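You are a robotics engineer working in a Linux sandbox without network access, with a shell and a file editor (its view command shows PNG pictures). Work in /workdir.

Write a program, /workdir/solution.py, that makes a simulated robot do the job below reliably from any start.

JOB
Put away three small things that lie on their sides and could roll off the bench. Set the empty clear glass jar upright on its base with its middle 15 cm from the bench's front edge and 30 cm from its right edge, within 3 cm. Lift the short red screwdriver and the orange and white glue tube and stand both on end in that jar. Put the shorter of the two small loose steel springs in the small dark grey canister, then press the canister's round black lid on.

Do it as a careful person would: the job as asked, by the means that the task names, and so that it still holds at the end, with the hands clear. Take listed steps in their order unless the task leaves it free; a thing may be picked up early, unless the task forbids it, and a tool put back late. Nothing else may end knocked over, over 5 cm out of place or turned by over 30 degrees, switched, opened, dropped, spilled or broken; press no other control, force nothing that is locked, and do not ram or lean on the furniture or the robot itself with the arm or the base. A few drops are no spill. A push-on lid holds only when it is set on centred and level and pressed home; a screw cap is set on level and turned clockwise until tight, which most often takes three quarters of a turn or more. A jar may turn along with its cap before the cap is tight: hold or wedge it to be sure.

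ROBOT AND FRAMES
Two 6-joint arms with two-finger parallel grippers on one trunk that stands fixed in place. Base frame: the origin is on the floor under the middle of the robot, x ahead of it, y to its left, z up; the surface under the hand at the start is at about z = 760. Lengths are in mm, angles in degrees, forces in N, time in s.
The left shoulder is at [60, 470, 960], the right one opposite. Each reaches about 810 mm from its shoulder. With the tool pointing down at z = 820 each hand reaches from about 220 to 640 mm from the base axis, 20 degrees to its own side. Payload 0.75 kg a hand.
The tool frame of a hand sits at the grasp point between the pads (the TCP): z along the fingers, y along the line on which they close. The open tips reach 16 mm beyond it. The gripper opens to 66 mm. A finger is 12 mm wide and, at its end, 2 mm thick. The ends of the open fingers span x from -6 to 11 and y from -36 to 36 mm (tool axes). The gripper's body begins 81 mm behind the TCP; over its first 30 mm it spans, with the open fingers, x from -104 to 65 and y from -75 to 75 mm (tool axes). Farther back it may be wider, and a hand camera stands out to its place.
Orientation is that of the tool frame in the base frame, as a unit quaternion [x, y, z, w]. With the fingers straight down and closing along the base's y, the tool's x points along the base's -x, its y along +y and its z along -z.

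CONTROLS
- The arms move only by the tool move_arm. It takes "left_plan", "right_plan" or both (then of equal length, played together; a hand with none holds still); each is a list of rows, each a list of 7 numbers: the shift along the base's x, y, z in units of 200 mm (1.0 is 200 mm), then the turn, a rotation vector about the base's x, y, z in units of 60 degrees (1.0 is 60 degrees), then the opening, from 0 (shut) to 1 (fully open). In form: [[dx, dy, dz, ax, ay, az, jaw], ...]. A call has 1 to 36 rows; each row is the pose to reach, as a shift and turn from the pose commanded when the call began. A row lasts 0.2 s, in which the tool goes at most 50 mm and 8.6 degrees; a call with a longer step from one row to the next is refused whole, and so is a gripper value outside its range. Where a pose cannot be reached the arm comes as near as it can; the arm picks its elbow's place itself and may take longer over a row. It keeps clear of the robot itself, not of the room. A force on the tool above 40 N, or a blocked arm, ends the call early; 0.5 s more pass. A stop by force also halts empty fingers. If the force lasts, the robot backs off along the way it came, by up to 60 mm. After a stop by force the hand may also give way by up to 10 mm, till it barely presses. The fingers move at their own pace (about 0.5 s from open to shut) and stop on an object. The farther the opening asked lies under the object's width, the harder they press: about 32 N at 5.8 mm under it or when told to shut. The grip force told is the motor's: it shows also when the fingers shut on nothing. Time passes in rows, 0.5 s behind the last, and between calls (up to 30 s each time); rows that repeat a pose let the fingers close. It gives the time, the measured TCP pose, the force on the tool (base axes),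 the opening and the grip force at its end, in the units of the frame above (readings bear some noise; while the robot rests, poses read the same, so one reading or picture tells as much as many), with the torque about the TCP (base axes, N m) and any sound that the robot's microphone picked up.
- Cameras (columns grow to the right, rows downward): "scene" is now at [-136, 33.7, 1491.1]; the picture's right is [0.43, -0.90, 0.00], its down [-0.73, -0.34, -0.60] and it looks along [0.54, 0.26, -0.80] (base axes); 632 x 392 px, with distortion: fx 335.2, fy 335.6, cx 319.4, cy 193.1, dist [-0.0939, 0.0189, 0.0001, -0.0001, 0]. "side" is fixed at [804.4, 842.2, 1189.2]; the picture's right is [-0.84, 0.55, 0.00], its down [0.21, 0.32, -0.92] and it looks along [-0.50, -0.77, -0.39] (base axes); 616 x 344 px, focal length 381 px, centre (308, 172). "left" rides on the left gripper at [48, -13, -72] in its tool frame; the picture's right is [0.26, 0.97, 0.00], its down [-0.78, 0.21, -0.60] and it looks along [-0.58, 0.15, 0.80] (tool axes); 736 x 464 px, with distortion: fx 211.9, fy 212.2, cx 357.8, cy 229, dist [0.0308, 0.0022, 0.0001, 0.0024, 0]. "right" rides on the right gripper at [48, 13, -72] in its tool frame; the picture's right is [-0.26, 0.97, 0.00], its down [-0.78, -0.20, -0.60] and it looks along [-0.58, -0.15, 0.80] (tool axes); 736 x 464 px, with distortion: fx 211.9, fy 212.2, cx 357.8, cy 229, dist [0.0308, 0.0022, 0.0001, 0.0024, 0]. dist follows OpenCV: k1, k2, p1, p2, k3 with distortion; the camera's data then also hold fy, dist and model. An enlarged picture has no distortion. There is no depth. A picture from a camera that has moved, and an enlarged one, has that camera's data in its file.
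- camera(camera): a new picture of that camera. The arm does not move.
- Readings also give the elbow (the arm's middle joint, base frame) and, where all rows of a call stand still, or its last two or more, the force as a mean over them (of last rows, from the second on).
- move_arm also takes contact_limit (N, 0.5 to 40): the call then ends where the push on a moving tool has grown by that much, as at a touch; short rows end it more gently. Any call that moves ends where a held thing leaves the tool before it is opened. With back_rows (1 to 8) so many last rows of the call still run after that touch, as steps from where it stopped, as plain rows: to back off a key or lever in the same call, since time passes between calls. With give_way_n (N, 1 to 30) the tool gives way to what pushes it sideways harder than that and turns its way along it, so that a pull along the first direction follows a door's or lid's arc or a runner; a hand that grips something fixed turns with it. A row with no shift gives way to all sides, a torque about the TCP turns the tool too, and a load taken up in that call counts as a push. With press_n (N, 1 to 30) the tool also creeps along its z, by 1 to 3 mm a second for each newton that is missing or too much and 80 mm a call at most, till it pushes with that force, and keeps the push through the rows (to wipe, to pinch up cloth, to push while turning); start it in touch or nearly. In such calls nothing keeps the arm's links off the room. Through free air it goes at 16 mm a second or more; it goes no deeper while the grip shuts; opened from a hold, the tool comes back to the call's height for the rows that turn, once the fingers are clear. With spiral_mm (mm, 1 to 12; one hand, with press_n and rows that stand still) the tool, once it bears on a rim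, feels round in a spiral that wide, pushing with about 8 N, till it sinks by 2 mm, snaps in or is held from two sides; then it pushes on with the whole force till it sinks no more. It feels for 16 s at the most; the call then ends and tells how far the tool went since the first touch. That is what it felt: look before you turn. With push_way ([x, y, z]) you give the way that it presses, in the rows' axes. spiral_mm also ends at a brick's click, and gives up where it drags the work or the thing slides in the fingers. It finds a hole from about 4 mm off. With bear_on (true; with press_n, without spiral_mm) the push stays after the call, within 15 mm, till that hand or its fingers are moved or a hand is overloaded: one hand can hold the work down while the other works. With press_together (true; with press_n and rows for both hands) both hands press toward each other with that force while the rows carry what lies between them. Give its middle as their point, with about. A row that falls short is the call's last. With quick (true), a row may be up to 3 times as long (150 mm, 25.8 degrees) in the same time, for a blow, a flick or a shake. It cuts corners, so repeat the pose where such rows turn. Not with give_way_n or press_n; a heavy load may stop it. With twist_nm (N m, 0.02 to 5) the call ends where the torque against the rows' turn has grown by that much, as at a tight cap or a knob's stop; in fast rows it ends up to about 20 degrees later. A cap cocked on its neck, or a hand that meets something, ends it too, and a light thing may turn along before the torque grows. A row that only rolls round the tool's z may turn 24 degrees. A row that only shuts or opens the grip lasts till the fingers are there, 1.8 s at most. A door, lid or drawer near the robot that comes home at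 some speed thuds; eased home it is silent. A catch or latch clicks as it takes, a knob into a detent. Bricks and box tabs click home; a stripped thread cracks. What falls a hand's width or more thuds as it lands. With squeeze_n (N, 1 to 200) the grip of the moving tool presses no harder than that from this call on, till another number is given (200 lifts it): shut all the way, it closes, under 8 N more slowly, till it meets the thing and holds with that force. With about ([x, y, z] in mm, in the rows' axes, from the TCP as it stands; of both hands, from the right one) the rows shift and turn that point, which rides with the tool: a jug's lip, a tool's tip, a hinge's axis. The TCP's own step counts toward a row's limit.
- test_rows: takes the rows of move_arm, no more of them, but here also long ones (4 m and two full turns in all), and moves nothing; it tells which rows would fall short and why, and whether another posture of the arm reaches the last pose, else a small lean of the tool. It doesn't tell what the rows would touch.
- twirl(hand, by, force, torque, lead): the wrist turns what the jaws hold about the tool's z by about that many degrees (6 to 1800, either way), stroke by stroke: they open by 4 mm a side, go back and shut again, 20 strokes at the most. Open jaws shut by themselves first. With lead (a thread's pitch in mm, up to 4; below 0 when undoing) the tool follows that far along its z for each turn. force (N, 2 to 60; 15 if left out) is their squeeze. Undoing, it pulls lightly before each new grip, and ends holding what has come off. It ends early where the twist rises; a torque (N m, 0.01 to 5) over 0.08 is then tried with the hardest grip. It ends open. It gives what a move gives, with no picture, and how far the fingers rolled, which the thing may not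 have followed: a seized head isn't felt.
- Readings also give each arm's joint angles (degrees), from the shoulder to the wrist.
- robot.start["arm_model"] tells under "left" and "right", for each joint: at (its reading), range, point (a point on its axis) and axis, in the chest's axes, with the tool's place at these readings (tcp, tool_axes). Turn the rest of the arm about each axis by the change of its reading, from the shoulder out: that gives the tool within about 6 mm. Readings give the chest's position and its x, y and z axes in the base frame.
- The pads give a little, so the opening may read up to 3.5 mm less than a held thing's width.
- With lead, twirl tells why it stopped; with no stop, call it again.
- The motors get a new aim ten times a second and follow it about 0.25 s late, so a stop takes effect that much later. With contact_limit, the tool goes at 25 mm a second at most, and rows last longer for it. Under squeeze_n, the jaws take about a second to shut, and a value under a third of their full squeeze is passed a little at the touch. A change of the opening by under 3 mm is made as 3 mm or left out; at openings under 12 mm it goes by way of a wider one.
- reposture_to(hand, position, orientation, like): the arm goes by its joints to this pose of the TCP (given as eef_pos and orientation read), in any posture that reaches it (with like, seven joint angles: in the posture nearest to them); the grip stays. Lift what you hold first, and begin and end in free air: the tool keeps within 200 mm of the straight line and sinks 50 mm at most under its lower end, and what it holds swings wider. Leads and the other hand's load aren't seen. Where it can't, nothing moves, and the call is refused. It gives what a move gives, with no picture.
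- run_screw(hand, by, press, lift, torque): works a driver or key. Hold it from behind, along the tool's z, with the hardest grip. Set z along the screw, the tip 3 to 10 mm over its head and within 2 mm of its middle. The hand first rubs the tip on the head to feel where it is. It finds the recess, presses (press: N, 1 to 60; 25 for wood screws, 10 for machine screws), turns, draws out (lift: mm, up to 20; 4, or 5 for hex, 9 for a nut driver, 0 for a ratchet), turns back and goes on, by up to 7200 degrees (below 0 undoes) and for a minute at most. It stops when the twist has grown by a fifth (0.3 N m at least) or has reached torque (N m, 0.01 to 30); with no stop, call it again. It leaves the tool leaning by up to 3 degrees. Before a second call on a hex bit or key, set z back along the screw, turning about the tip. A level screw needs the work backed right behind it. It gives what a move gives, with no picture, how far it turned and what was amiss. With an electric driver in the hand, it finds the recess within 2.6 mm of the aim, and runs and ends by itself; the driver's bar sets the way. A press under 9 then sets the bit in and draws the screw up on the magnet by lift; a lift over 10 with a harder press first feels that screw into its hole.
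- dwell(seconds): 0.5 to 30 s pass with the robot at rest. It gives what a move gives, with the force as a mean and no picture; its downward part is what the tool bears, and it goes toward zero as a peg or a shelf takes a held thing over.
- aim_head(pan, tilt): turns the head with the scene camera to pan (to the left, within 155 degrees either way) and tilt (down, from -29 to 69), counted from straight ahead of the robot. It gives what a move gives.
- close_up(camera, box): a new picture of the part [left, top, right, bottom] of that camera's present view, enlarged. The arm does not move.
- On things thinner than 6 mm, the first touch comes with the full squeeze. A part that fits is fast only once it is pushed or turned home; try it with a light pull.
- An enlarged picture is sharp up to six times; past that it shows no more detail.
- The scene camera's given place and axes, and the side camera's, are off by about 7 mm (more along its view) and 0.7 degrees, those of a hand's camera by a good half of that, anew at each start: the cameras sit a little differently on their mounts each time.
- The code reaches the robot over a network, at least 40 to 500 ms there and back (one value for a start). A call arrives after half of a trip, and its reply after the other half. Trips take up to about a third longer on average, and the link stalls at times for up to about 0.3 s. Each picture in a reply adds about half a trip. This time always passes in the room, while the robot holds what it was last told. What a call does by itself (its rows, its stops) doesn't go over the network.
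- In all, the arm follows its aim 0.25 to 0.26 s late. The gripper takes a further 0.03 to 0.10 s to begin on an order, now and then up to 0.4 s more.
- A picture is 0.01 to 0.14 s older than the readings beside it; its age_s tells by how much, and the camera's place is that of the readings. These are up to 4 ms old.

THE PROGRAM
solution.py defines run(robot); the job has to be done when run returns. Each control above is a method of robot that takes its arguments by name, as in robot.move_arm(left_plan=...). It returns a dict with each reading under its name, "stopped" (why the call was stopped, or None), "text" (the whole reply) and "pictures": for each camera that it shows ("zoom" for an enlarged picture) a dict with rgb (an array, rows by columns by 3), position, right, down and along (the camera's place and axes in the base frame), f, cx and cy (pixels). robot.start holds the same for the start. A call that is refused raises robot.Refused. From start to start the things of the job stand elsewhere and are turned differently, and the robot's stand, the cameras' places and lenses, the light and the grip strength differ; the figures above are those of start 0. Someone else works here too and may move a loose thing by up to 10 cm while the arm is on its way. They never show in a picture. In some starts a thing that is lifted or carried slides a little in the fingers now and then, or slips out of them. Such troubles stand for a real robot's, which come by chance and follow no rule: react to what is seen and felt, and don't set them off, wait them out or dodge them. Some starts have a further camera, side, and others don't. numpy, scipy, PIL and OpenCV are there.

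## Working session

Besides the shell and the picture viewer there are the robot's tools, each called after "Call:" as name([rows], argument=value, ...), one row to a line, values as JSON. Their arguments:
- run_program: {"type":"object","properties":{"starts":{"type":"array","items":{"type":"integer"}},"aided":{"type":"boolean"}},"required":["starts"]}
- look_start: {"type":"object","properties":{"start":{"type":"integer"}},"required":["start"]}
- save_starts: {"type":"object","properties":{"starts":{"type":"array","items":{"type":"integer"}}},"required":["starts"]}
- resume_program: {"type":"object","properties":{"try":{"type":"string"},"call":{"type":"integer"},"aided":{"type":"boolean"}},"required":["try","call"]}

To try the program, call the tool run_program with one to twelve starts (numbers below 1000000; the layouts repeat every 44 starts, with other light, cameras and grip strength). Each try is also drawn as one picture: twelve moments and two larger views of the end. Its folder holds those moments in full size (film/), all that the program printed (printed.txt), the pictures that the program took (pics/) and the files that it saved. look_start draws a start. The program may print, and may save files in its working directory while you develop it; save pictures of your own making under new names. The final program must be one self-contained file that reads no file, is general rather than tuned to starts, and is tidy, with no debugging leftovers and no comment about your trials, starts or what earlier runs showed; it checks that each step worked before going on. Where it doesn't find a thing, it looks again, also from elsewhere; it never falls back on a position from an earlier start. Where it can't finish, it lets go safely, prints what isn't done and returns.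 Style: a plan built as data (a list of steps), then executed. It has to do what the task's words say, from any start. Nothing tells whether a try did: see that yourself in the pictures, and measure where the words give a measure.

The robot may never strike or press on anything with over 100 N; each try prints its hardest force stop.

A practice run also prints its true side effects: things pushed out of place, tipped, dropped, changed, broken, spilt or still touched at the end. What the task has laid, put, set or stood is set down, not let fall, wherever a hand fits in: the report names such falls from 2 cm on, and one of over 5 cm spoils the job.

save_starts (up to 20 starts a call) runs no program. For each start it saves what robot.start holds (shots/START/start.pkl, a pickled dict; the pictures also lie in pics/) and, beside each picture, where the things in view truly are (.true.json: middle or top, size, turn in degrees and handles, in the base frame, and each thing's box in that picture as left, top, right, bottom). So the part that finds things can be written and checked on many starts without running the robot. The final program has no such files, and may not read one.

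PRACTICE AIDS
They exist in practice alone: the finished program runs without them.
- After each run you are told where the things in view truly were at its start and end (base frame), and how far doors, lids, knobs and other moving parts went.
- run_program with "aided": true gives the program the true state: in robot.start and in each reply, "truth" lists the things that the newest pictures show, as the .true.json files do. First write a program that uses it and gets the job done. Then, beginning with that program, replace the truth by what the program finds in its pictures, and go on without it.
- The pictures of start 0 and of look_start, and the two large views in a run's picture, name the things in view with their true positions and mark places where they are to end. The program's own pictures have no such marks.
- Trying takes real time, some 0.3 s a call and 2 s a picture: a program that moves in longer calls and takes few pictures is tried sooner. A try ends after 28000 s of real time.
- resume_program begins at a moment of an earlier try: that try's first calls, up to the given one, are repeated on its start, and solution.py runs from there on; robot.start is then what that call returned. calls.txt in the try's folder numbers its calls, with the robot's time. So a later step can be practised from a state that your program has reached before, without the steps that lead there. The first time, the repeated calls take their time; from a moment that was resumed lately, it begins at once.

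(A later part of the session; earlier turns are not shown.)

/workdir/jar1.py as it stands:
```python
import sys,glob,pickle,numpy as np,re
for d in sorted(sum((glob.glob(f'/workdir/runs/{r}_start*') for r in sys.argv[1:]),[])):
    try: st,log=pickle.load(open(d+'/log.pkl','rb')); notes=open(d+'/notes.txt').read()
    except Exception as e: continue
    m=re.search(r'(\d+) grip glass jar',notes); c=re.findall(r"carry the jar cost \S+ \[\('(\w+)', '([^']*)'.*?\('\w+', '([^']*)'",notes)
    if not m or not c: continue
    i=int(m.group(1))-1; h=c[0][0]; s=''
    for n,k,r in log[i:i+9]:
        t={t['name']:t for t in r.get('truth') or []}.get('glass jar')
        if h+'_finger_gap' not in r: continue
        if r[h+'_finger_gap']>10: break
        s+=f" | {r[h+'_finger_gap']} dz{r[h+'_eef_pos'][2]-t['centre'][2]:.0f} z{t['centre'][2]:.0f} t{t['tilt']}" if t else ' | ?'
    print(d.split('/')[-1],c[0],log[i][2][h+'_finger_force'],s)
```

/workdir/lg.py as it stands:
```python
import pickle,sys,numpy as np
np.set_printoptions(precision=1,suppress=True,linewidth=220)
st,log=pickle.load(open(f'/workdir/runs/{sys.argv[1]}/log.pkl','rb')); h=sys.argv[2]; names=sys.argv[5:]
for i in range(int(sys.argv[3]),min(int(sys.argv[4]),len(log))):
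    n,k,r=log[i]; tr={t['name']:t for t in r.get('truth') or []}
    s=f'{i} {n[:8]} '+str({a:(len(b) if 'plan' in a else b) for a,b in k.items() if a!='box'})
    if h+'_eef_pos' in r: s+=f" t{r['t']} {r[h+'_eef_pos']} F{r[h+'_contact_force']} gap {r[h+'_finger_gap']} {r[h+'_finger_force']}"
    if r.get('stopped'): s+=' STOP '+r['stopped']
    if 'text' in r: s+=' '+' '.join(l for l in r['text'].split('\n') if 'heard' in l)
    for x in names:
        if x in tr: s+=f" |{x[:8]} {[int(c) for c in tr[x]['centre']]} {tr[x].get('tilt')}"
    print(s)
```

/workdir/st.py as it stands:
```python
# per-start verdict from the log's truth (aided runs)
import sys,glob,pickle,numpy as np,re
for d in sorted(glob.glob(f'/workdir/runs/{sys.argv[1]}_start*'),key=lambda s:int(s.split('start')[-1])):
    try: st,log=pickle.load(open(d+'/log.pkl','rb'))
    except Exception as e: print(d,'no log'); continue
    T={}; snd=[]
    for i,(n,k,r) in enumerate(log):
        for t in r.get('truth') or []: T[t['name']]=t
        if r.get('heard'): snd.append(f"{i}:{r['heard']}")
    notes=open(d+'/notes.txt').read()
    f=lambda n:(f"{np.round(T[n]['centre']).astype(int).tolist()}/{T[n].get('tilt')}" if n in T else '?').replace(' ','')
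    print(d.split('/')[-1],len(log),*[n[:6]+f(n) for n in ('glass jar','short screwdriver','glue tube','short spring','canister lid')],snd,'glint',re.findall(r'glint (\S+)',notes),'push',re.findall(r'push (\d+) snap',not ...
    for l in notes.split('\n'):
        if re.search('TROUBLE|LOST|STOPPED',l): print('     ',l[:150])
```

```bash
cd /workdir && export OMP_NUM_THREADS=1; python3 st.py 024; python3 jumps.py 024; python3 jar1.py 024; grep -h "jar down" runs/024*/notes.txt
```

```text
024_start124 369 glass [358,150,792]/0 short [348,160,811]/180 glue t[363,144,795]/180 short [372,-90,777]/180 canist[369,-89,809]/0 ['349:snap'] glint ['1.5'] push ['8']
      96 TROUBLE the fingers did not close on the glass jar
024_start125 361 glass [363,96,792]/0 short [355,108,811]/180 glue t[369,90,795]/180 short [265,-37,777]/180 canist[264,-40,809]/0 ['345:snap'] glint ['1.05'] push ['8']
      94 TROUBLE the fingers did not close on the glass jar
024_start126 427 glass [370,149,792]/0 short [361,158,811]/180 glue t[379,139,795]/180 short [255,59,777]/180 canist[254,59,809]/0 ['411:snap'] glint ['1.82'] push ['8']
      97 STOPPED stopped in row 5 (left hand): the held thing left the tool; the commanded pose is now the measured one
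      98 LOST glass jar 0.0 [362.5  37.  846.2] [401.0, 4.0, 792.0] tilt 0
      98 TROUBLE the glass jar slipped out of the fingers
      121 TROUBLE the fingers did not close on the glass jar
      256 TROUBLE the fingers did not get down beside the glue tube
024_start127 386 glass [359,106,792]/0 short [355,119,811]/180 glue t[360,95,795]/180 short [286,27,777]/0 canist[284,19,809]/0 ['370:snap'] glint ['0.99'] push ['16']
      100 TROUBLE the fingers did not close on the glass jar
      209 TROUBLE the fingers did not get down beside the glue tube
024_start128 353 glass [360,112,792]/0 short [353,125,811]/180 glue t[365,104,795]/180 short [326,38,777]/180 canist[323,34,809]/0 ['337:snap'] glint ['0.97'] push ['12']
024_start129 357 glass [366,146,792]/0 short [356,157,811]/180 glue t[370,140,795]/180 short [244,33,777]/0 canist[243,29,809]/0 ['341:snap'] glint ['1.17'] push ['16']
024_start130 369 glass [360,101,792]/0 short [353,113,811]/180 glue t[367,95,795]/180 short [268,6,777]/0 canist[266,5,809]/0 ['353:snap'] glint ['0.86'] push ['24']
024_start131 530 glass [364,154,792]/0 short [354,164,811]/180 glue t[370,147,795]/180 short [289,99,777]/0 canist[286,94,809]/0 ['514:snap'] glint ['1.22'] push ['12']
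      174 TROUBLE the glass jar was not found
024_start132 317 glass [361,97,792]/0 short [356,110,811]/180 glue t[367,91,795]/180 short [240,-19,777]/180 canist[239,-21,809]/0 ['301:snap'] glint ['1.26'] push ['12']
024_start133 365 glass [361,98,792]/0 short [353,109,811]/180 glue t[368,90,795]/180 short [240,-61,777]/0 canist[238,-65,809]/0 ['349:snap'] glint ['0.87'] push ['16']
024_start134 343 glass [410,101,792]/0 short [403,113,811]/180 glue t[417,92,795]/180 short [299,-71,777]/180 canist[297,-74,809]/0 ['327:snap'] glint ['0.99'] push ['12']
024_start135 337 glass [362,97,792]/0 short [356,110,811]/180 glue t[367,89,795]/180 short [275,15,777]/23 canist[273,18,809]/0 ['321:snap'] glint ['1.51'] push ['8']
024_start124 91 glass jar [414, 19, 792]->[464, -45, 792]
024_start125 90 glass jar [418, -79, 792]->[463, 8, 792]
024_start126 96 glass jar [409, -30, 803]->[401, 4, 792]; 117 glass jar [401, 4, 792]->[481, -31, 792]; 152 glass jar [481, -28, 807]->[366, 151, 812]; 212 inspect screwdriver 0.29 [-7.5  1.3 -1.5] 0.9
024_start127 93 glass jar [431, -30, 792]->[421, -99, 792]
024_start130 192 canister [249, -61, 784]->[262, -10, 784]; 193 canister [262, -10, 784]->[267, 8, 784]
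024_start133 186 canister [305, -37, 784]->[240, -60, 784]
024_start134 287 inspect short spring 0.31 [ 6.1 -0.4  0.6] 0.0
024_start124 ('left', 'h-51 p20 r0', 'h-46 p20 r0') 26.0  | 0.0 dz31 z792 t0
024_start125 ('right', 'h48 p35 r0', 'h62 p35 r0') 25.7  | 0.0 dz30 z792 t0
024_start126 ('left', 'h-55 p25 r0', 'h-47 p25 r0') 28.1  | 4.0 dz36 z793 t1 | 4.0 dz37 z803 t0 | 0.0 dz57 z792 t0 | 0.0 dz57 z792 t0 | 0.0 dz162 z792 t0 | 0.0 dz186 z792 t0 | 0.0 dz184 z792 t0
024_start127 ('left', 'h-53 p30 r0', 'h-51 p30 r0') 23.4  | 0.0 dz30 z792 t0
024_start128 ('right', 'h21 p40 r0', 'h62 p40 r0') 33.2  | 6.0 dz30 z793 t1 | 5.7 dz31 z810 t3 | 5.5 dz31 z808 t1 | 5.5 dz30 z793 t2 | 5.5 dz29 z794 t2
024_start129 ('left', 'h-50 p25 r0', 'h-46 p25 r0') 33.4  | 3.9 dz33 z793 t1 | 3.9 dz33 z807 t1 | 3.7 dz34 z812 t1 | 3.7 dz34 z796 t2 | 3.9 dz33 z794 t3
024_start130 ('left', 'h-55 p30 r0', 'h-52 p30 r0') 27.0  | 4.7 dz37 z793 t1 | 4.7 dz37 z807 t0 | 4.3 dz38 z810 t1 | 4.3 dz38 z794 t3 | 4.3 dz37 z794 t3
024_start131 ('left', 'h-48 p30 r0', 'h-45 p30 r0') 27.3  | 4.2 dz24 z793 t1 | 3.9 dz24 z806 t2 | 3.9 dz24 z814 t3 | 3.9 dz24 z800 t4 | 3.9 dz23 z795 t5 | 3.9 dz23 z795 t5
024_start132 ('left', 'h-59 p30 r0', 'h-52 p30 r0') 32.8  | 4.1 dz36 z793 t1 | 4.1 dz36 z805 t1 | 4.1 dz35 z810 t1 | 4.1 dz35 z794 t2 | 4.1 dz35 z794 t3
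024_start133 ('left', 'h-55 p40 r0', 'h-26 p40 r0') 21.8  | 5.7 dz38 z793 t1 | 5.7 dz38 z806 t1 | 5.7 dz32 z809 t2 | 5.7 dz31 z794 t4 | 5.3 dz30 z794 t4
024_start134 ('right', 'h45 p40 r0', 'h58 p40 r0') 32.8  | 5.3 dz29 z795 t7 | 5.3 dz29 z812 t6 | 5.0 dz29 z810 t6 | 5.0 dz30 z795 t7 | 5.0 dz29 z796 t7
024_start135 ('left', 'h-54 p30 r0', 'h-51 p30 r0') 33.2  | 3.6 dz29 z794 t3 | 3.6 dz29 z806 t3 | 3.6 dz29 z813 t4 | 3.6 dz29 z796 t4 | 3.6 dz28 z795 t5
125 jar down 16.3 [361.0, 147.0, 800.0] tilt 6 [ 0.7 -0.4  4.3] 5.6
126 jar down 4.7 [362.0, 145.0, 795.0] tilt 6 [-1.5  1.8  6.2] 5.6
127 jar down 0.0 [362.0, 145.0, 795.0] tilt 6 [-0.9  2.9  7.1] 5.6
124 jar down 19.4 [364.0, 95.0, 795.0] tilt 3 [ 3.5 -3.2  4.7] 4.5
125 jar down 0.7 [365.0, 93.0, 794.0] tilt 4 [2.4 1.  6.4] 4.5
154 jar down 13.8 [371.0, 147.0, 799.0] tilt 8 [ 0.4 -2.4  4.6] 4.0
155 jar down 4.3 [372.0, 145.0, 796.0] tilt 9 [-0.9  2.2  7. ] 4.0
156 jar down 0.1 [372.0, 145.0, 796.0] tilt 9 [0.3 1.4 6.8] 4.0
130 jar down 14.9 [360.0, 98.0, 793.0] tilt 1 [ -4.2 -11.6   6.9] 6.3
131 jar down 0.0 [360.0, 98.0, 793.0] tilt 1 [ 1.1 -0.4  8.3] 6.3
96 jar down 15.2 [362.0, 110.0, 793.0] tilt 2 [-4.3 -9.9  7.5] 5.5
97 jar down 0.1 [362.0, 111.0, 794.0] tilt 2 [-1.2 -1.4  7.3] 5.5
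99 jar down 16.4 [368.0, 144.0, 796.0] tilt 2 [ 2.1 -3.1  5.7] 3.7
100 jar down 2.9 [369.0, 143.0, 794.0] tilt 3 [ 1.3 -3.   7. ] 3.9
97 jar down 16.6 [363.0, 98.0, 794.0] tilt 3 [ 0.3 -2.1  8.2] 4.3
98 jar down 0.3 [363.0, 98.0, 794.0] tilt 3 [-1.  -0.2  8.2] 4.3
273 jar down 14.5 [367.0, 151.0, 800.0] tilt 4 [ 2.7 -3.2  6.2] 3.9
274 jar down 5.2 [368.0, 148.0, 795.0] tilt 5 [-2.  -0.7  7.6] 3.9
275 jar down 0.0 [368.0, 148.0, 795.0] tilt 5 [-2.3 -1.   8.4] 3.9
97 jar down 16.3 [363.0, 96.0, 794.0] tilt 2 [ 1.2 -2.8  8.2] 4.1
98 jar down 0.1 [363.0, 96.0, 794.0] tilt 3 [-0.4 -1.4  9.1] 4.1
100 jar down 16.2 [362.0, 96.0, 794.0] tilt 4 [ 0.3 -1.2  4. ] 5.7
101 jar down 0.8 [363.0, 94.0, 794.0] tilt 4 [-2.9  2.5  9.1] 5.3
97 jar down 14.4 [413.0, 98.0, 795.0] tilt 7 [-4.9 -9.3  6.6] 5.0
98 jar down 0.1 [413.0, 99.0, 796.0] tilt 7 [-3.5 -8.8  7.5] 5.0
100 jar down 16.9 [361.0, 96.0, 796.0] tilt 4 [ 1.6 -1.8  5.9] 3.6
101 jar down 1.5 [362.0, 94.0, 795.0] tilt 5 [-3.4  1.3  5.9] 3.6
```

```bash
cd /workdir && export OMP_NUM_THREADS=1 && python3 lg.py 024_start124 left 86 98 'glass jar'; python3 lg.py 024_start125 right 86 95 'glass jar'; python3 lg.py 024_start127 left 88 101 'glass jar'; echo; sed -n 1,40p runs/024_start131/notes.txt | cut -c1-200
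```

```text
86 move_arm {'right_plan': 6} t207.6 [324.6, 496.4, 1064.6] F[3.9, 0.3, -1.7] gap 0.0 26.0 |glass ja [414, 19, 792] 0
87 move_arm {'left_plan': 2} t239.0 [323.9, 496.9, 1066.7] F[1.7, 1.6, -0.4] gap 19.9 0.1 |glass ja [414, 19, 792] 0
88 move_arm {'right_plan': 13} t242.4 [323.8, 496.8, 1066.8] F[1.4, 0.9, -0.3] gap 19.9 0.1 |glass ja [414, 19, 792] 0
89 move_arm {'left_plan': 13} t245.9 [424.2, 64.5, 896.2] F[-11.9, 12.8, 0.1] gap 19.9 0.0 |glass ja [414, 19, 792] 0
90 close_up {'camera': 'left'} |glass ja [414, 19, 792] 0
91 move_arm {'left_plan': 4} t247.8 [441.0, 41.5, 850.4] F[-11.9, 12.9, 2.3] gap 19.9 0.1 |glass ja [464, -45, 792] 0
92 move_arm {'left_plan': 2} t249.0 [439.4, 40.5, 850.4] F[11.6, -10.8, -4.7] gap 19.9 0.1 |glass ja [466, -48, 792] 0
93 move_arm {'left_plan': 3} t250.3 [439.3, 40.1, 824.2] F[2.0, -2.5, 5.3] gap 19.9 0.0 |glass ja [466, -48, 792] 0
94 move_arm {'left_plan': 2, 'squeeze_n': 200} t251.7 [439.0, 40.2, 823.0] F[3.8, -2.5, 5.0] gap 0.0 26.0 |glass ja [466, -48, 792] 0
95 move_arm {'left_plan': 2} t253.7 [438.3, 39.5, 822.9] F[-1.8, 2.3, 0.1] gap 11.9 0.1 |glass ja [466, -48, 792] 0
96 move_arm {'left_plan': 11} t256.6 [437.4, 38.1, 937.6] F[-0.5, 0.2, -8.8] gap 11.9 0.1 |glass ja [466, -48, 792] 0
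97 move_arm {'left_plan': 2} t258.9 [437.9, 38.0, 938.1] F[7.2, -7.7, 3.3] gap 19.9 0.1 |glass ja [466, -48, 792] 0
86 move_arm {'right_plan': 6} t229.2 [345.1, -9.4, 842.4] F[-1.6, -3.0, -9.3] gap 0.0 23.0 |glass ja [418, -79, 792] 0
87 move_arm {'right_plan': 2} t261.6 [346.6, -6.6, 851.7] F[-1.5, -3.1, -0.8] gap 19.8 0.1 |glass ja [418, -79, 792] 0
88 move_arm {'right_plan': 5} t263.6 [362.4, -102.3, 895.7] F[9.7, 12.6, -2.9] gap 19.8 0.1 |glass ja [418, -79, 792] 0
89 close_up {'camera': 'right'} |glass ja [418, -79, 792] 0
90 move_arm {'right_plan': 5} t266.3 [402.1, -60.9, 849.6] F[-9.4, -10.7, 2.5] gap 19.8 0.2 |glass ja [463, 8, 792] 0
91 move_arm {'right_plan': 3} t267.8 [401.7, -61.8, 822.8] F[3.6, 3.2, 5.6] gap 19.8 0.1 |glass ja [463, 8, 792] 0
92 move_arm {'right_plan': 2, 'squeeze_n': 200} t269.4 [401.5, -61.8, 822.3] F[2.1, 3.7, 5.7] gap 0.0 25.7 |glass ja [463, 8, 792] 0
93 move_arm {'right_plan': 2} t271.3 [402.0, -62.0, 821.8] F[0.3, 0.2, -0.7] gap 12.2 0.1 |glass ja [463, 8, 792] 0
94 move_arm {'right_plan': 11} t274.5 [400.6, -61.2, 940.7] F[-2.2, -0.9, -9.8] gap 12.2 0.1 |glass ja [463, 8, 792] 0
88 move_arm {'right_plan': 6} t228.7 [338.2, 500.5, 1060.4] F[3.4, -0.7, -2.8] gap 0.0 22.9 |glass ja [431, -30, 792] 0
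89 move_arm {'left_plan': 2} t260.1 [337.7, 500.8, 1062.6] F[2.1, 2.0, -0.3] gap 19.9 0.1 |glass ja [431, -30, 792] 0
90 move_arm {'right_plan': 13} t263.9 [337.7, 500.6, 1062.7] F[1.7, -0.5, -1.5] gap 19.9 0.0 |glass ja [431, -30, 792] 0
91 move_arm {'left_plan': 15} t267.9 [377.1, -15.1, 896.2] F[-7.9, 13.3, 1.2] gap 19.9 0.1 |glass ja [431, -30, 792] 0
92 close_up {'camera': 'left'} |glass ja [431, -30, 792] 0
93 move_arm {'left_plan': 5} t270.6 [403.4, -52.8, 850.6] F[-11.1, 16.6, 2.0] gap 19.9 0.2 |glass ja [421, -99, 792] 0
94 move_arm {'left_plan': 3} t272.1 [402.4, -52.0, 821.6] F[1.8, -4.4, 4.3] gap 19.9 0.0 |glass ja [421, -99, 792] 0
95 move_arm {'left_plan': 2} t273.4 [402.5, -51.9, 820.8] F[-1.2, 2.6, -3.3] gap 19.9 0.2 |glass ja [421, -99, 792] 0
96 move_arm {'left_plan': 2} t274.7 [404.0, -55.5, 826.4] F[-1.5, 2.1, -7.5] gap 19.9 0.1 |glass ja [421, -99, 792] 0
97 move_arm {'left_plan': 2} t276.0 [402.1, -51.8, 822.2] F[13.4, -18.6, -5.5] gap 19.9 0.1 |glass ja [421, -99, 792] 0
98 move_arm {'left_plan': 2, 'squeeze_n': 200} t277.4 [402.2, -51.7, 822.5] F[9.1, -12.2, -6.6] gap 0.0 23.4 |glass ja [421, -99, 792] 0
99 move_arm {'left_plan': 2} t279.0 [401.5, -52.5, 822.7] F[3.8, -7.5, -7.2] gap 12.0 0.0 |glass ja [421, -99, 792] 0
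100 move_arm {'left_plan': 11} t282.1 [402.8, -54.8, 939.2] F[1.9, -3.6, -6.6] gap 12.0 0.1 |glass ja [421, -99, 792] 0

0 == look over the bench
76 spot glass jar [([472.0, 6.0], 0.52), ([410.0, 443.0], 0.43), ([284.0, 257.0], 0.43)] [462.0, 5.0, 792.0] tilt 0
76 look at the glass jar cost 14.7 [('right', 'h49 p20 r0', 37, 24)]
78 refit glass jar 0.4 by [0.7 1.2 0. ] vs truth [11.1, 1.7, 0.5] tilt 0/0
78 look at the glass jar cost 2.2 [('left', 'h-4 p0 r0', 57, 97)]
81 refit glass jar 0.31 by [3.1 6.4 0. ] vs truth [-49.1, 444.6, 0.5] tilt 0/0
81 look at the glass jar cost 2.7 [('left', 'h-43 p0 r0', 51, 80)]
83 refit glass jar 0.25 by [2.5 6.4 0. ] vs truth [-175.0, 258.6, 0.5] tilt 0/0
83 spot canister [([300.0, 102.0], 0.73), ([750.0, 102.0], 0.39), ([545.0, -10.0], 0.38)] [289.0, 101.0, 784.0] tilt 0
83 spot canister lid [([330.0, -60.0], 0.74), ([554.0, 63.0], 0.39), ([516.0, 223.0], 0.37)] [320.0, -60.0, 763.0] tilt 0
83 spot screwdriver [([594.0, 453.0], 0.62), ([459.0, 518.0], 0.34), ([460.0, 494.0], 0.33)] [582.0, 453.0, 770.0] tilt 83
83 spot glue tube [([595.0, 492.0], 0.49), ([603.0, 474.0], 0.24), ([588.0, 508.0], 0.23)] [585.0, 489.0, 767.0] tilt 90
83 look at the glue tube cost 7.5 [('left', 'h2 p0 r0', 29, 104)]
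85 refit glue tube 0.6 by [-0.4 -0.6  0. ] vs truth [10.1, 2.9, 0.5] tilt 90/90
85 spot glass jar [([472.0, 6.0], 0.52), ([410.0, 443.0], 0.43), ([284.0, 257.0], 0.43)] [462.0, 5.0, 792.0] tilt 0
85 look at the glass jar cost 14.7 [('right', 'h49 p20 r0', 37, 24)]
88 refit glass jar 0.41 by [0.8 1.2 0. ] vs truth [11.2, 1.7, 0.5] tilt 0/0
88 look at the glass jar cost 2.2 [('left', 'h-4 p0 r0', 57, 97)]
91 refit glass jar 0.3 by [4.2 4.3 0. ] vs truth [-47.9, 442.5, 0.5] tilt 0/0
91 look at the glass jar cost 2.7 [('left', 'h-43 p0 r0', 51, 80)]
93 refit glass jar 0.22 by [-0.2  7.9  0. ] vs truth [-177.7, 260.1, 0.5] tilt 0/0
167 spot glass jar [([473.0, 6.0], 0.51), ([410.0, 443.0], 0.41), ([297.0, 272.0], 0.39)] [462.0, 5.0, 792.0] tilt 0
167 look at the glass jar cost 14.7 [('right', 'h49 p20 r0', 37, 24)]
169 refit glass jar 0.31 by [-0.1  1.2  0. ] vs truth [11.1, 1.7, 0.5] tilt 0/0
169 look at the glass jar cost 2.2 [('left', 'h-4 p0 r0', 57, 97)]
172 refit glass jar 0.32 by [4.1 3.8 0. ] vs truth [-48.2, 442.0, 0.5] tilt 0/0
172 look at the glass jar cost 4.0 [('left', 'h-85 p0 r0', 48, 79)]
174 refit glass jar 0.24 by [-8.7 -2.6  0. ] vs truth [-173.7, 264.8, 0.5] tilt 0/0
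174 TROUBLE the glass jar was not found
175 == look over the bench
251 spot glass jar [([472.0, 5.0], 0.52), ([409.0, 443.0], 0.41), ([283.0, 255.0], 0.4)] [462.0, 5.0, 792.0] tilt 0
251 spot canister [([300.0, 102.0], 0.75), ([545.0, -11.0], 0.37), ([750.0, 102.0], 0.34)] [289.0, 101.0, 784.0] tilt 0
251 spot canister lid [([330.0, -61.0], 0.74), ([552.0, 64.0], 0.38), ([299.0, 98.0], 0.37)] [320.0, -60.0, 763.0] tilt 0
251 spot screwdriver [([594.0, 453.0], 0.64), ([449.0, 518.0], 0.32), ([563.0, 447.0], 0.32)] [582.0, 453.0, 770.0] tilt 83
251 spot glue tube [([596.0, 492.0], 0.52), ([602.0, 475.0], 0.26), ([588.0, 509.0], 0.23)] [585.0, 489.0, 767.0] tilt 90
251 touch the bench cost 0.6 [('left', 'h-46 p0 r0', 38, 26)]
255 touch left 1.3 [ 2.   0.4 12.1]
256 touch the bench cost 12.4 [('right', 'h61 p15 r0', 25, 50)]
261 touch right 2.7 [1.5 1.2 9.5]
262 spot glass jar [([473.0, 5.0], 0.55), ([284.0, 257.0], 0.4), ([409.0, 443.0], 0.4)] [462.0, 5.0, 792.0] tilt 0
```

```bash
cd /workdir && export OMP_NUM_THREADS=1 && python3 lg.py 024_start126 left 90 122 'glass jar' | cut -c1-260; awk '$1>=240 && $1<=275' runs/024_start126/notes.txt | cut -c1-200;  awk '$1>=195 && $1<=230' runs/024_start127/notes.txt | cut -c1-200
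```

```text
90 close_up {'camera': 'left'} |glass ja [407, -28, 792] 0
91 move_arm {'left_plan': 4} t236.6 [373.0, -52.9, 855.3] F[-10.7, 17.1, 2.3] gap 20.0 0.1 |glass ja [407, -28, 792] 0
92 move_arm {'left_plan': 2} t237.6 [374.4, -56.4, 855.8] F[-10.1, 18.2, 0.8] gap 20.0 0.1 |glass ja [407, -28, 792] 0
93 move_arm {'left_plan': 3} t238.9 [374.7, -57.7, 829.9] F[1.2, -3.9, 6.8] gap 20.0 0.0 |glass ja [407, -28, 792] 0
94 move_arm {'left_plan': 2, 'squeeze_n': 200} t240.1 [375.7, -57.5, 829.5] F[3.9, -4.3, 7.4] gap 4.0 28.1 |glass ja [409, -30, 793] 1
95 move_arm {'left_plan': 3} t241.4 [375.6, -57.0, 840.4] F[0.7, -1.3, -10.2] gap 4.0 27.7 |glass ja [409, -30, 803] 0
96 move_arm {'left_plan': 12} t243.5 [356.6, 21.3, 849.0] F[2.4, -3.7, 1.1] gap 0.0 21.9 STOP stopped in row 5 (left hand): the held thing left the tool; the commanded pose is now the measured one  |glass ja [401, 4, 792] 0
97 dwell {'seconds': 1.5} t245.6 [356.5, 21.4, 848.8] F[1.9, -2.7, 0.7] gap 0.0 21.9 |glass ja [401, 4, 792] 0
98 move_arm {'left_plan': 9} t248.0 [363.6, 20.1, 953.6] F[1.8, -2.6, -8.3] gap 0.0 22.0 |glass ja [401, 4, 792] 0
99 move_arm {'left_plan': 6} t249.9 [386.9, 42.0, 977.5] F[-16.6, 21.1, -7.2] gap 0.0 21.5 |glass ja [401, 4, 792] 0
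100 camera {'camera': 'left'} |glass ja [401, 4, 792] 0
101 move_arm {'left_plan': 4} t251.6 [300.2, 44.4, 975.6] F[10.7, -19.9, 2.2] gap 0.0 22.4 |glass ja [401, 4, 792] 0
102 camera {'camera': 'left'} |glass ja [401, 4, 792] 0
103 move_arm {'left_plan': 5} t253.5 [390.0, 132.8, 976.1] F[10.7, -12.7, -0.9] gap 0.0 21.9 |glass ja [401, 4, 792] 0
104 camera {'camera': 'left'} |glass ja [401, 4, 792] 0
105 move_arm {'left_plan': 5} t255.3 [453.0, 47.5, 976.8] F[-13.5, 16.9, -3.8] gap 0.0 22.3 |glass ja [401, 4, 792] 0
106 camera {'camera': 'left'} |glass ja [401, 4, 792] 0
107 move_arm {'left_plan': 4} t257.0 [381.4, -45.6, 979.6] F[-14.3, 23.9, -6.8] gap 0.0 21.8 |glass ja [401, 4, 792] 0
108 camera {'camera': 'left'} |glass ja [401, 4, 792] 0
109 move_arm {'left_plan': 4} t258.6 [269.7, -36.2, 977.1] F[8.9, -23.1, 2.2] gap 0.0 22.2 |glass ja [401, 4, 792] 0
110 camera {'camera': 'left'} |glass ja [401, 4, 792] 0
111 move_arm {'left_plan': 6} t260.6 [280.8, 126.0, 978.9] F[7.8, -16.5, 0.5] gap 0.0 22.1 |glass ja [401, 4, 792] 0
112 camera {'camera': 'left'} |glass ja [401, 4, 792] 0
113 close_up {'camera': 'scene'} |glass ja [401, 4, 792] 0
114 move_arm {'left_plan': 2} t263.9 [280.2, 126.5, 978.6] F[8.6, -14.9, 0.1] gap 20.0 0.1 |glass ja [401, 4, 792] 0
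115 move_arm {'left_plan': 6} t265.7 [358.5, 0.2, 903.8] F[-8.9, 15.8, 0.6] gap 20.0 0.1 |glass ja [401, 4, 792] 0
116 close_up {'camera': 'left'} |glass ja [401, 4, 792] 0
117 move_arm {'left_plan': 4} t267.4 [372.9, -23.3, 855.9] F[-9.1, 17.4, 2.7] gap 20.0 0.1 |glass ja [481, -31, 792] 0
118 move_arm {'left_plan': 3} t268.6 [371.7, -24.3, 828.5] F[3.4, -3.7, 5.7] gap 20.0 0.0 |glass ja [481, -31, 792] 0
119 move_arm {'left_plan': 2, 'squeeze_n': 200} t269.8 [370.7, -24.5, 827.6] F[0.0, 0.1, 4.7] gap 0.0 21.7 |glass ja [481, -31, 792] 0
120 move_arm {'left_plan': 2} t270.8 [371.4, -23.9, 827.4] F[2.6, -3.1, 4.5] gap 12.0 0.1 |glass ja [481, -31, 792] 0
121 move_arm {'left_plan': 11} t273.6 [372.1, -23.0, 939.9] F[0.4, -0.4, -9.8] gap 12.0 0.1 |glass ja [481, -31, 792] 0
241 look at the glass jar cost 2.9 [('left', 'h-46 p0 r0', 40, 122)]
243 refit glass jar 0.59 by [-0.   1.7  0. ] vs truth [-1.9, 2.1, 0.5] tilt 0/0
245 on end screwdriver 0.35 vs truth [-3.3, 3.1, 0.0] tilt 0/180
245 == stand the glue tube in the jar
245 take the glue tube cost 40 False
245 take the glue tube cost 8.1 [('left', 'h-66 p5 r7', 29, 15)]
245 reach into the glass jar cost 26.4 [('left', 'h-50 p12 r0', 45, 28)]
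245 take the glue tube cost 40 False
245 take the glue tube cost 8.1 [('left', 'h-66 p5 r7', 29, 15)]
248 refit glue tube 0.57 by [ 1.1 -1.3  0. ] vs truth [-7.9, 5.2, 0.5] tilt 90/90
250   settle 2 1.6
251 refit glue tube 0.51 by [-0.1 -0.4  0. ] vs truth [-8.0, 4.9, 0.5] tilt 90/90
255   settle 3 1.0
256 down [ 2.3 -0.9  7.1] [ 2.7  1.  13.1] 
256 TROUBLE the fingers did not get down beside the glue tube
257 == stand the glue tube in the jar
257 take the glue tube cost 40 False
257 take the glue tube cost 9.2 [('left', 'h-68 p10 r14', 33, 17)]
257 reach into the glass jar cost 26.4 [('left', 'h-50 p12 r0', 45, 28)]
257 take the glue tube cost 40 False
257 take the glue tube cost 7.7 [('left', 'h-68 p5 r14', 32, 18)]
260 refit glue tube 0.55 by [2.7 0.6 0. ] vs truth [-7.3, 5.5, 0.5] tilt 90/90
261   settle 1 1.8
262 refit glue tube 0.52 by [ 0.2 -0.1  0. ] vs truth [-7.1, 5.4, 0.5] tilt 90/90
265   settle 2 0.7
266 down [0.7 0.3 0.9] [-2.8  1.  10.4] 
267 grip glue tube gap 13.6 of 15.0 17.5 force [-12.7   0.4   7.4]
268 set the glue tube down cost 18.8 [('left', 'h63 p5 r-10', 27, 21), ('right', 'h63 p10 r0', 23, 32)]
271   settle 2 1.4
272 down [ 0.1 -1.   5.6] [  5.9 -15.8  -3.2] 
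275 take the glue tube cost 1.7 [('right', 'h63 p20 r0', 30, 36)]
197 refit glass jar 0.59 by [-2.4 -0.2  0. ] vs truth [1.9, 2.2, 0.5] tilt 0/0
199 on end screwdriver 0.36 vs truth [1.2, 3.4, 0.0] tilt 0/180
199 == stand the glue tube in the jar
199 take the glue tube cost 40 False
199 take the glue tube cost 8.2 [('left', 'h-67 p5 r14', 32, 17)]
199 reach into the glass jar cost 23.9 [('left', 'h-70 p12 r0', 41, 29)]
199 take the glue tube cost 40 False
199 take the glue tube cost 8.2 [('left', 'h-67 p5 r14', 32, 17)]
202 refit glue tube 0.49 by [ 2.6 -1.3  0. ] vs truth [-2.4, 6.7, 0.5] tilt 90/90
203   settle 1 1.4
204 refit glue tube 0.42 by [ 0.3 -1.1  0. ] vs truth [-2.1, 5.7, 0.5] tilt 90/90
208   settle 3 0.5
209 down [ 1.6 -0.1  9.7] [-15.3   1.9  17.9] 
209 TROUBLE the fingers did not get down beside the glue tube
210 == stand the glue tube in the jar
210 take the glue tube cost 40 False
210 take the glue tube cost 9.4 [('left', 'h-67 p5 r7', 28, 15)]
210 reach into the glass jar cost 23.9 [('left', 'h-70 p12 r0', 41, 29)]
210 take the glue tube cost 40 False
210 take the glue tube cost 8.4 [('left', 'h-67 p5 r14', 32, 17)]
213 refit glue tube 0.48 by [0.4 1.2 0. ] vs truth [-2.8, 6.9, 0.5] tilt 90/90
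214   settle 1 1.0
215 refit glue tube 0.42 by [ 0.6 -1.4  0. ] vs truth [-2.1, 5.6, 0.5] tilt 90/90
218   settle 2 1.0
219 down [-0.8  0.4  3.5] [-1.7  0.1 15.2] 
220 grip glue tube gap 13.7 of 15.0 18.0 force [-4.9  1.4  9.6]
221 set the glue tube down cost 14.1 [('left', 'h27 p5 r-20', 26, 21), ('right', 'h27 p10 r0', 28, 32)]
224   settle 2 1.3
225 down [-0.5  0.3 -1.1] [-7.2 13.4  3.6] 
228 take the glue tube cost 0.4 [('right', 'h27 p15 r0', 31, 36)]
```

```bash
cd /workdir && export OMP_NUM_THREADS=1 && cat mont.py; ls runs/024_start131/ | head -30 | tr '\n' ' '; python3 -c "
from mont import mont
import cv2,numpy as np
fs=['runs/024_start131/fit_078_right.jpg','runs/024_start131/fit_169_right.jpg','runs/024_start131/fit_081_left.jpg','runs/024_start131/fit_083_left.jpg']
ims=[cv2.resize(cv2.imread(f),(736,464)) for f in fs]
cv2.imwrite('v/a.png',np.vstack([np.hstack(ims[:2]),np.hstack(ims[2:])]))
fs=['runs/024_start126/fit_248_left.jpg','runs/024_start126/fit_251_left.jpg','runs/024_start127/fit_202_left.jpg','runs/024_start127/fit_204_left.jpg']
ims=[cv2.resize(cv2.imread(f),(736,464)) for f in fs]
cv2.imwrite('v/b.png',np.vstack([np.hstack(ims[:2]),np.hstack(ims[2:])]))
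"; python3 lg.py 024_start126 left 247 268 'glue tube' | cut -c1-200;  python3 lg.py 024_start127 left 201 221 'glue tube' | cut -c1-200
```

```text
import sys,cv2,numpy as np
def mont(files,out,cols=2,w=736,label=True):
    ims=[]
    for f in files:
        im=cv2.imread(f) if isinstance(f,str) else f
        im=cv2.resize(im,(w,int(im.shape[0]*w/im.shape[1])),interpolation=cv2.INTER_AREA if im.shape[1]>w else cv2.INTER_CUBIC)
        if label and isinstance(f,str): cv2.putText(im,f.split('/')[-1][:-4],(3,14),0,0.5,(0,255,255),1)
        ims.append(im)
    h=max(i.shape[0] for i in ims)
    ims=[np.pad(i,((0,h-i.shape[0]),(0,0),(0,0))) for i in ims]
    while len(ims)%cols: ims.append(ims[0]*0)
    cv2.imwrite(out,np.vstack([np.hstack(ims[i:i+cols]) for i in range(0,len(ims),cols)]))
if __name__=='__main__':
    mont(sys.argv[4:],sys.argv[1],int(sys.argv[2]),int(sys.argv[3]))
cal.pkl calls.txt film film.png fit_078_right.jpg fit_081_left.jpg fit_083_left.jpg fit_085_left.jpg fit_088_right.jpg fit_091_left.jpg fit_093_left.jpg fit_169_right.jpg fit_172_left.jpg fit_174_left.jpg fit_266_left.jpg fit_279_left.jpg fit_282_left.jpg fit_286_left.jpg fit_304_right.jpg fit_307_right.jpg fit_319_left.jpg fit_319_right.jpg fit_319_scene.jpg fit_323_left.jpg fit_323_right.jpg fit_323_scene.jpg fit_331_left.jpg fit_331_right.jpg fit_331_scene.jpg fit_335_left.jpg 247 close_up {'camera': 'left'} |glue tub [584, 490, 767] 90
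248 move_arm {'left_plan': 4} t478.5 [574.6, 492.5, 812.0] F[-14.8, -0.7, 3.9] gap 50.0 0.0 |glue tub [584, 490, 767] 90
249 move_arm {'left_plan': 2} t479.5 [576.4, 493.5, 812.9] F[9.0, -0.5, -6.2] gap 50.0 0.0 |glue tub [584, 490, 767] 90
250 close_up {'camera': 'left'} |glue tub [584, 490, 767] 90
251 move_arm {'left_plan': 2} t481.1 [576.8, 494.0, 812.9] F[19.5, -0.2, -5.2] gap 24.0 0.1 |glue tub [584, 490, 767] 90
252 move_arm {'left_plan': 2} t482.1 [581.9, 495.1, 795.0] F[-18.5, -0.7, 4.9] gap 24.0 0.2 |glue tub [584, 490, 767] 90
253 move_arm {'left_plan': 2} t483.1 [582.3, 494.4, 795.0] F[15.8, 0.3, -2.1] gap 24.0 0.1 |glue tub [584, 490, 767] 90
254 move_arm {'left_plan': 2} t484.1 [581.2, 492.9, 794.3] F[21.1, 0.7, -6.3] gap 24.0 0.0 |glue tub [584, 490, 767] 90
255 move_arm {'left_plan': 5} t485.7 [583.9, 491.4, 785.4] F[2.7, 1.0, 13.1] gap 24.4 0.8 |glue tub [586, 490, 767] 90
256 move_arm {'left_plan': 15} t489.4 [584.4, 493.0, 940.0] F[0.5, -1.5, -8.9] gap 24.0 0.0 |glue tub [586, 490, 767] 90
257 move_arm {'left_plan': 2} t493.9 [584.9, 494.0, 942.8] F[-2.2, -0.2, -7.7] gap 50.0 0.1 |glue tub [586, 490, 767] 90
258 move_arm {'left_plan': 4} t495.3 [557.4, 494.6, 861.7] F[20.1, 2.3, -4.4] gap 50.0 0.0 |glue tub [586, 490, 767] 90
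259 close_up {'camera': 'left'} |glue tub [586, 490, 767] 90
260 move_arm {'left_plan': 4} t497.1 [573.9, 491.3, 817.3] F[-13.1, 0.2, 4.9] gap 50.0 0.0 |glue tub [586, 490, 767] 90
261 close_up {'camera': 'left'} |glue tub [586, 490, 767] 90
262 move_arm {'left_plan': 2} t498.6 [574.4, 491.1, 817.5] F[-12.2, -0.2, 3.9] gap 24.0 0.1 |glue tub [586, 490, 767] 90
263 move_arm {'left_plan': 3} t499.8 [581.5, 491.5, 798.5] F[-15.5, -0.4, 4.9] gap 24.0 0.0 |glue tub [586, 490, 767] 90
264 move_arm {'left_plan': 2} t500.8 [582.7, 491.3, 798.2] F[-16.3, -0.1, 3.7] gap 24.0 0.1 |glue tub [586, 490, 767] 90
265 move_arm {'left_plan': 5} t502.4 [583.4, 491.7, 781.7] F[-2.8, 1.0, 10.4] gap 24.4 0.7 |glue tub [586, 490, 767] 90
266 move_arm {'left_plan': 2, 'squeeze_n': 20} t503.8 [583.2, 491.2, 780.7] F[-12.7, 0.4, 7.4] gap 13.6 17.5 |glue tub [589, 490, 767] 90
267 move_arm {'left_plan': 6} t505.6 [584.2, 491.9, 848.3] F[-0.9, -1.0, -9.7] gap 13.0 16.3 |glue tub [590, 489, 834] 91
201 close_up {'camera': 'left'} |glue tub [586, 441, 767] 90
202 move_arm {'left_plan': 4} t473.8 [573.0, 443.2, 811.3] F[-14.0, 0.0, 2.8] gap 50.2 0.1 |glue tub [586, 441, 767] 90
203 close_up {'camera': 'left'} |glue tub [586, 441, 767] 90
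204 move_arm {'left_plan': 2} t476.0 [573.8, 442.9, 811.8] F[-14.6, 0.0, 2.4] gap 24.1 0.1 |glue tub [586, 441, 767] 90
205 move_arm {'left_plan': 2} t477.3 [582.8, 442.6, 795.7] F[-6.4, 0.5, 3.9] gap 24.1 0.0 |glue tub [586, 441, 767] 90
206 move_arm {'left_plan': 2} t478.6 [580.1, 442.7, 793.5] F[9.1, 0.3, 0.6] gap 24.1 0.0 |glue tub [586, 441, 767] 90
207 move_arm {'left_plan': 2} t479.9 [581.9, 442.8, 794.8] F[-6.5, 1.7, -2.1] gap 24.1 0.1 |glue tub [586, 441, 767] 90
208 move_arm {'left_plan': 5} t481.8 [583.4, 442.1, 787.4] F[-15.3, 1.9, 17.9] gap 24.3 0.2 |glue tub [586, 441, 767] 90
209 move_arm {'left_plan': 15} t485.8 [585.9, 441.5, 939.6] F[1.1, -0.2, -8.0] gap 24.1 0.1 |glue tub [587, 441, 767] 90
210 move_arm {'left_plan': 2} t490.9 [587.0, 442.8, 941.8] F[9.0, 0.4, -3.8] gap 50.2 0.2 |glue tub [587, 441, 767] 90
211 move_arm {'left_plan': 4} t492.7 [559.8, 444.3, 856.2] F[3.0, -1.0, 6.2] gap 50.2 0.0 |glue tub [587, 441, 767] 90
212 close_up {'camera': 'left'} |glue tub [587, 441, 767] 90
213 move_arm {'left_plan': 4} t495.1 [572.3, 444.7, 813.5] F[-13.6, 0.3, 4.1] gap 50.2 0.0 |glue tub [587, 441, 767] 90
214 close_up {'camera': 'left'} |glue tub [587, 441, 767] 90
215 move_arm {'left_plan': 2} t497.5 [572.8, 444.6, 812.9] F[-13.0, 0.4, 3.7] gap 24.1 0.0 |glue tub [587, 441, 767] 90
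216 move_arm {'left_plan': 3} t499.0 [582.3, 444.9, 794.8] F[-13.8, 1.7, 4.5] gap 24.1 0.1 |glue tub [587, 441, 767] 90
217 move_arm {'left_plan': 2} t500.3 [582.4, 444.9, 794.3] F[-15.2, 2.2, 2.9] gap 24.1 0.1 |glue tub [587, 441, 767] 90
218 move_arm {'left_plan': 5} t502.3 [581.2, 444.2, 781.2] F[-1.7, 0.1, 15.2] gap 24.9 1.5 |glue tub [587, 441, 767] 90
219 move_arm {'left_plan': 2, 'squeeze_n': 20} t504.0 [581.8, 443.9, 780.3] F[-4.9, 1.4, 9.6] gap 13.7 18.0 |glue tub [588, 440, 767] 90
220 move_arm {'left_plan': 6} t506.1 [582.9, 443.7, 850.9] F[-0.8, -0.7, -8.7] gap 13.7 17.7 |glue tub [589, 440, 837] 90
```

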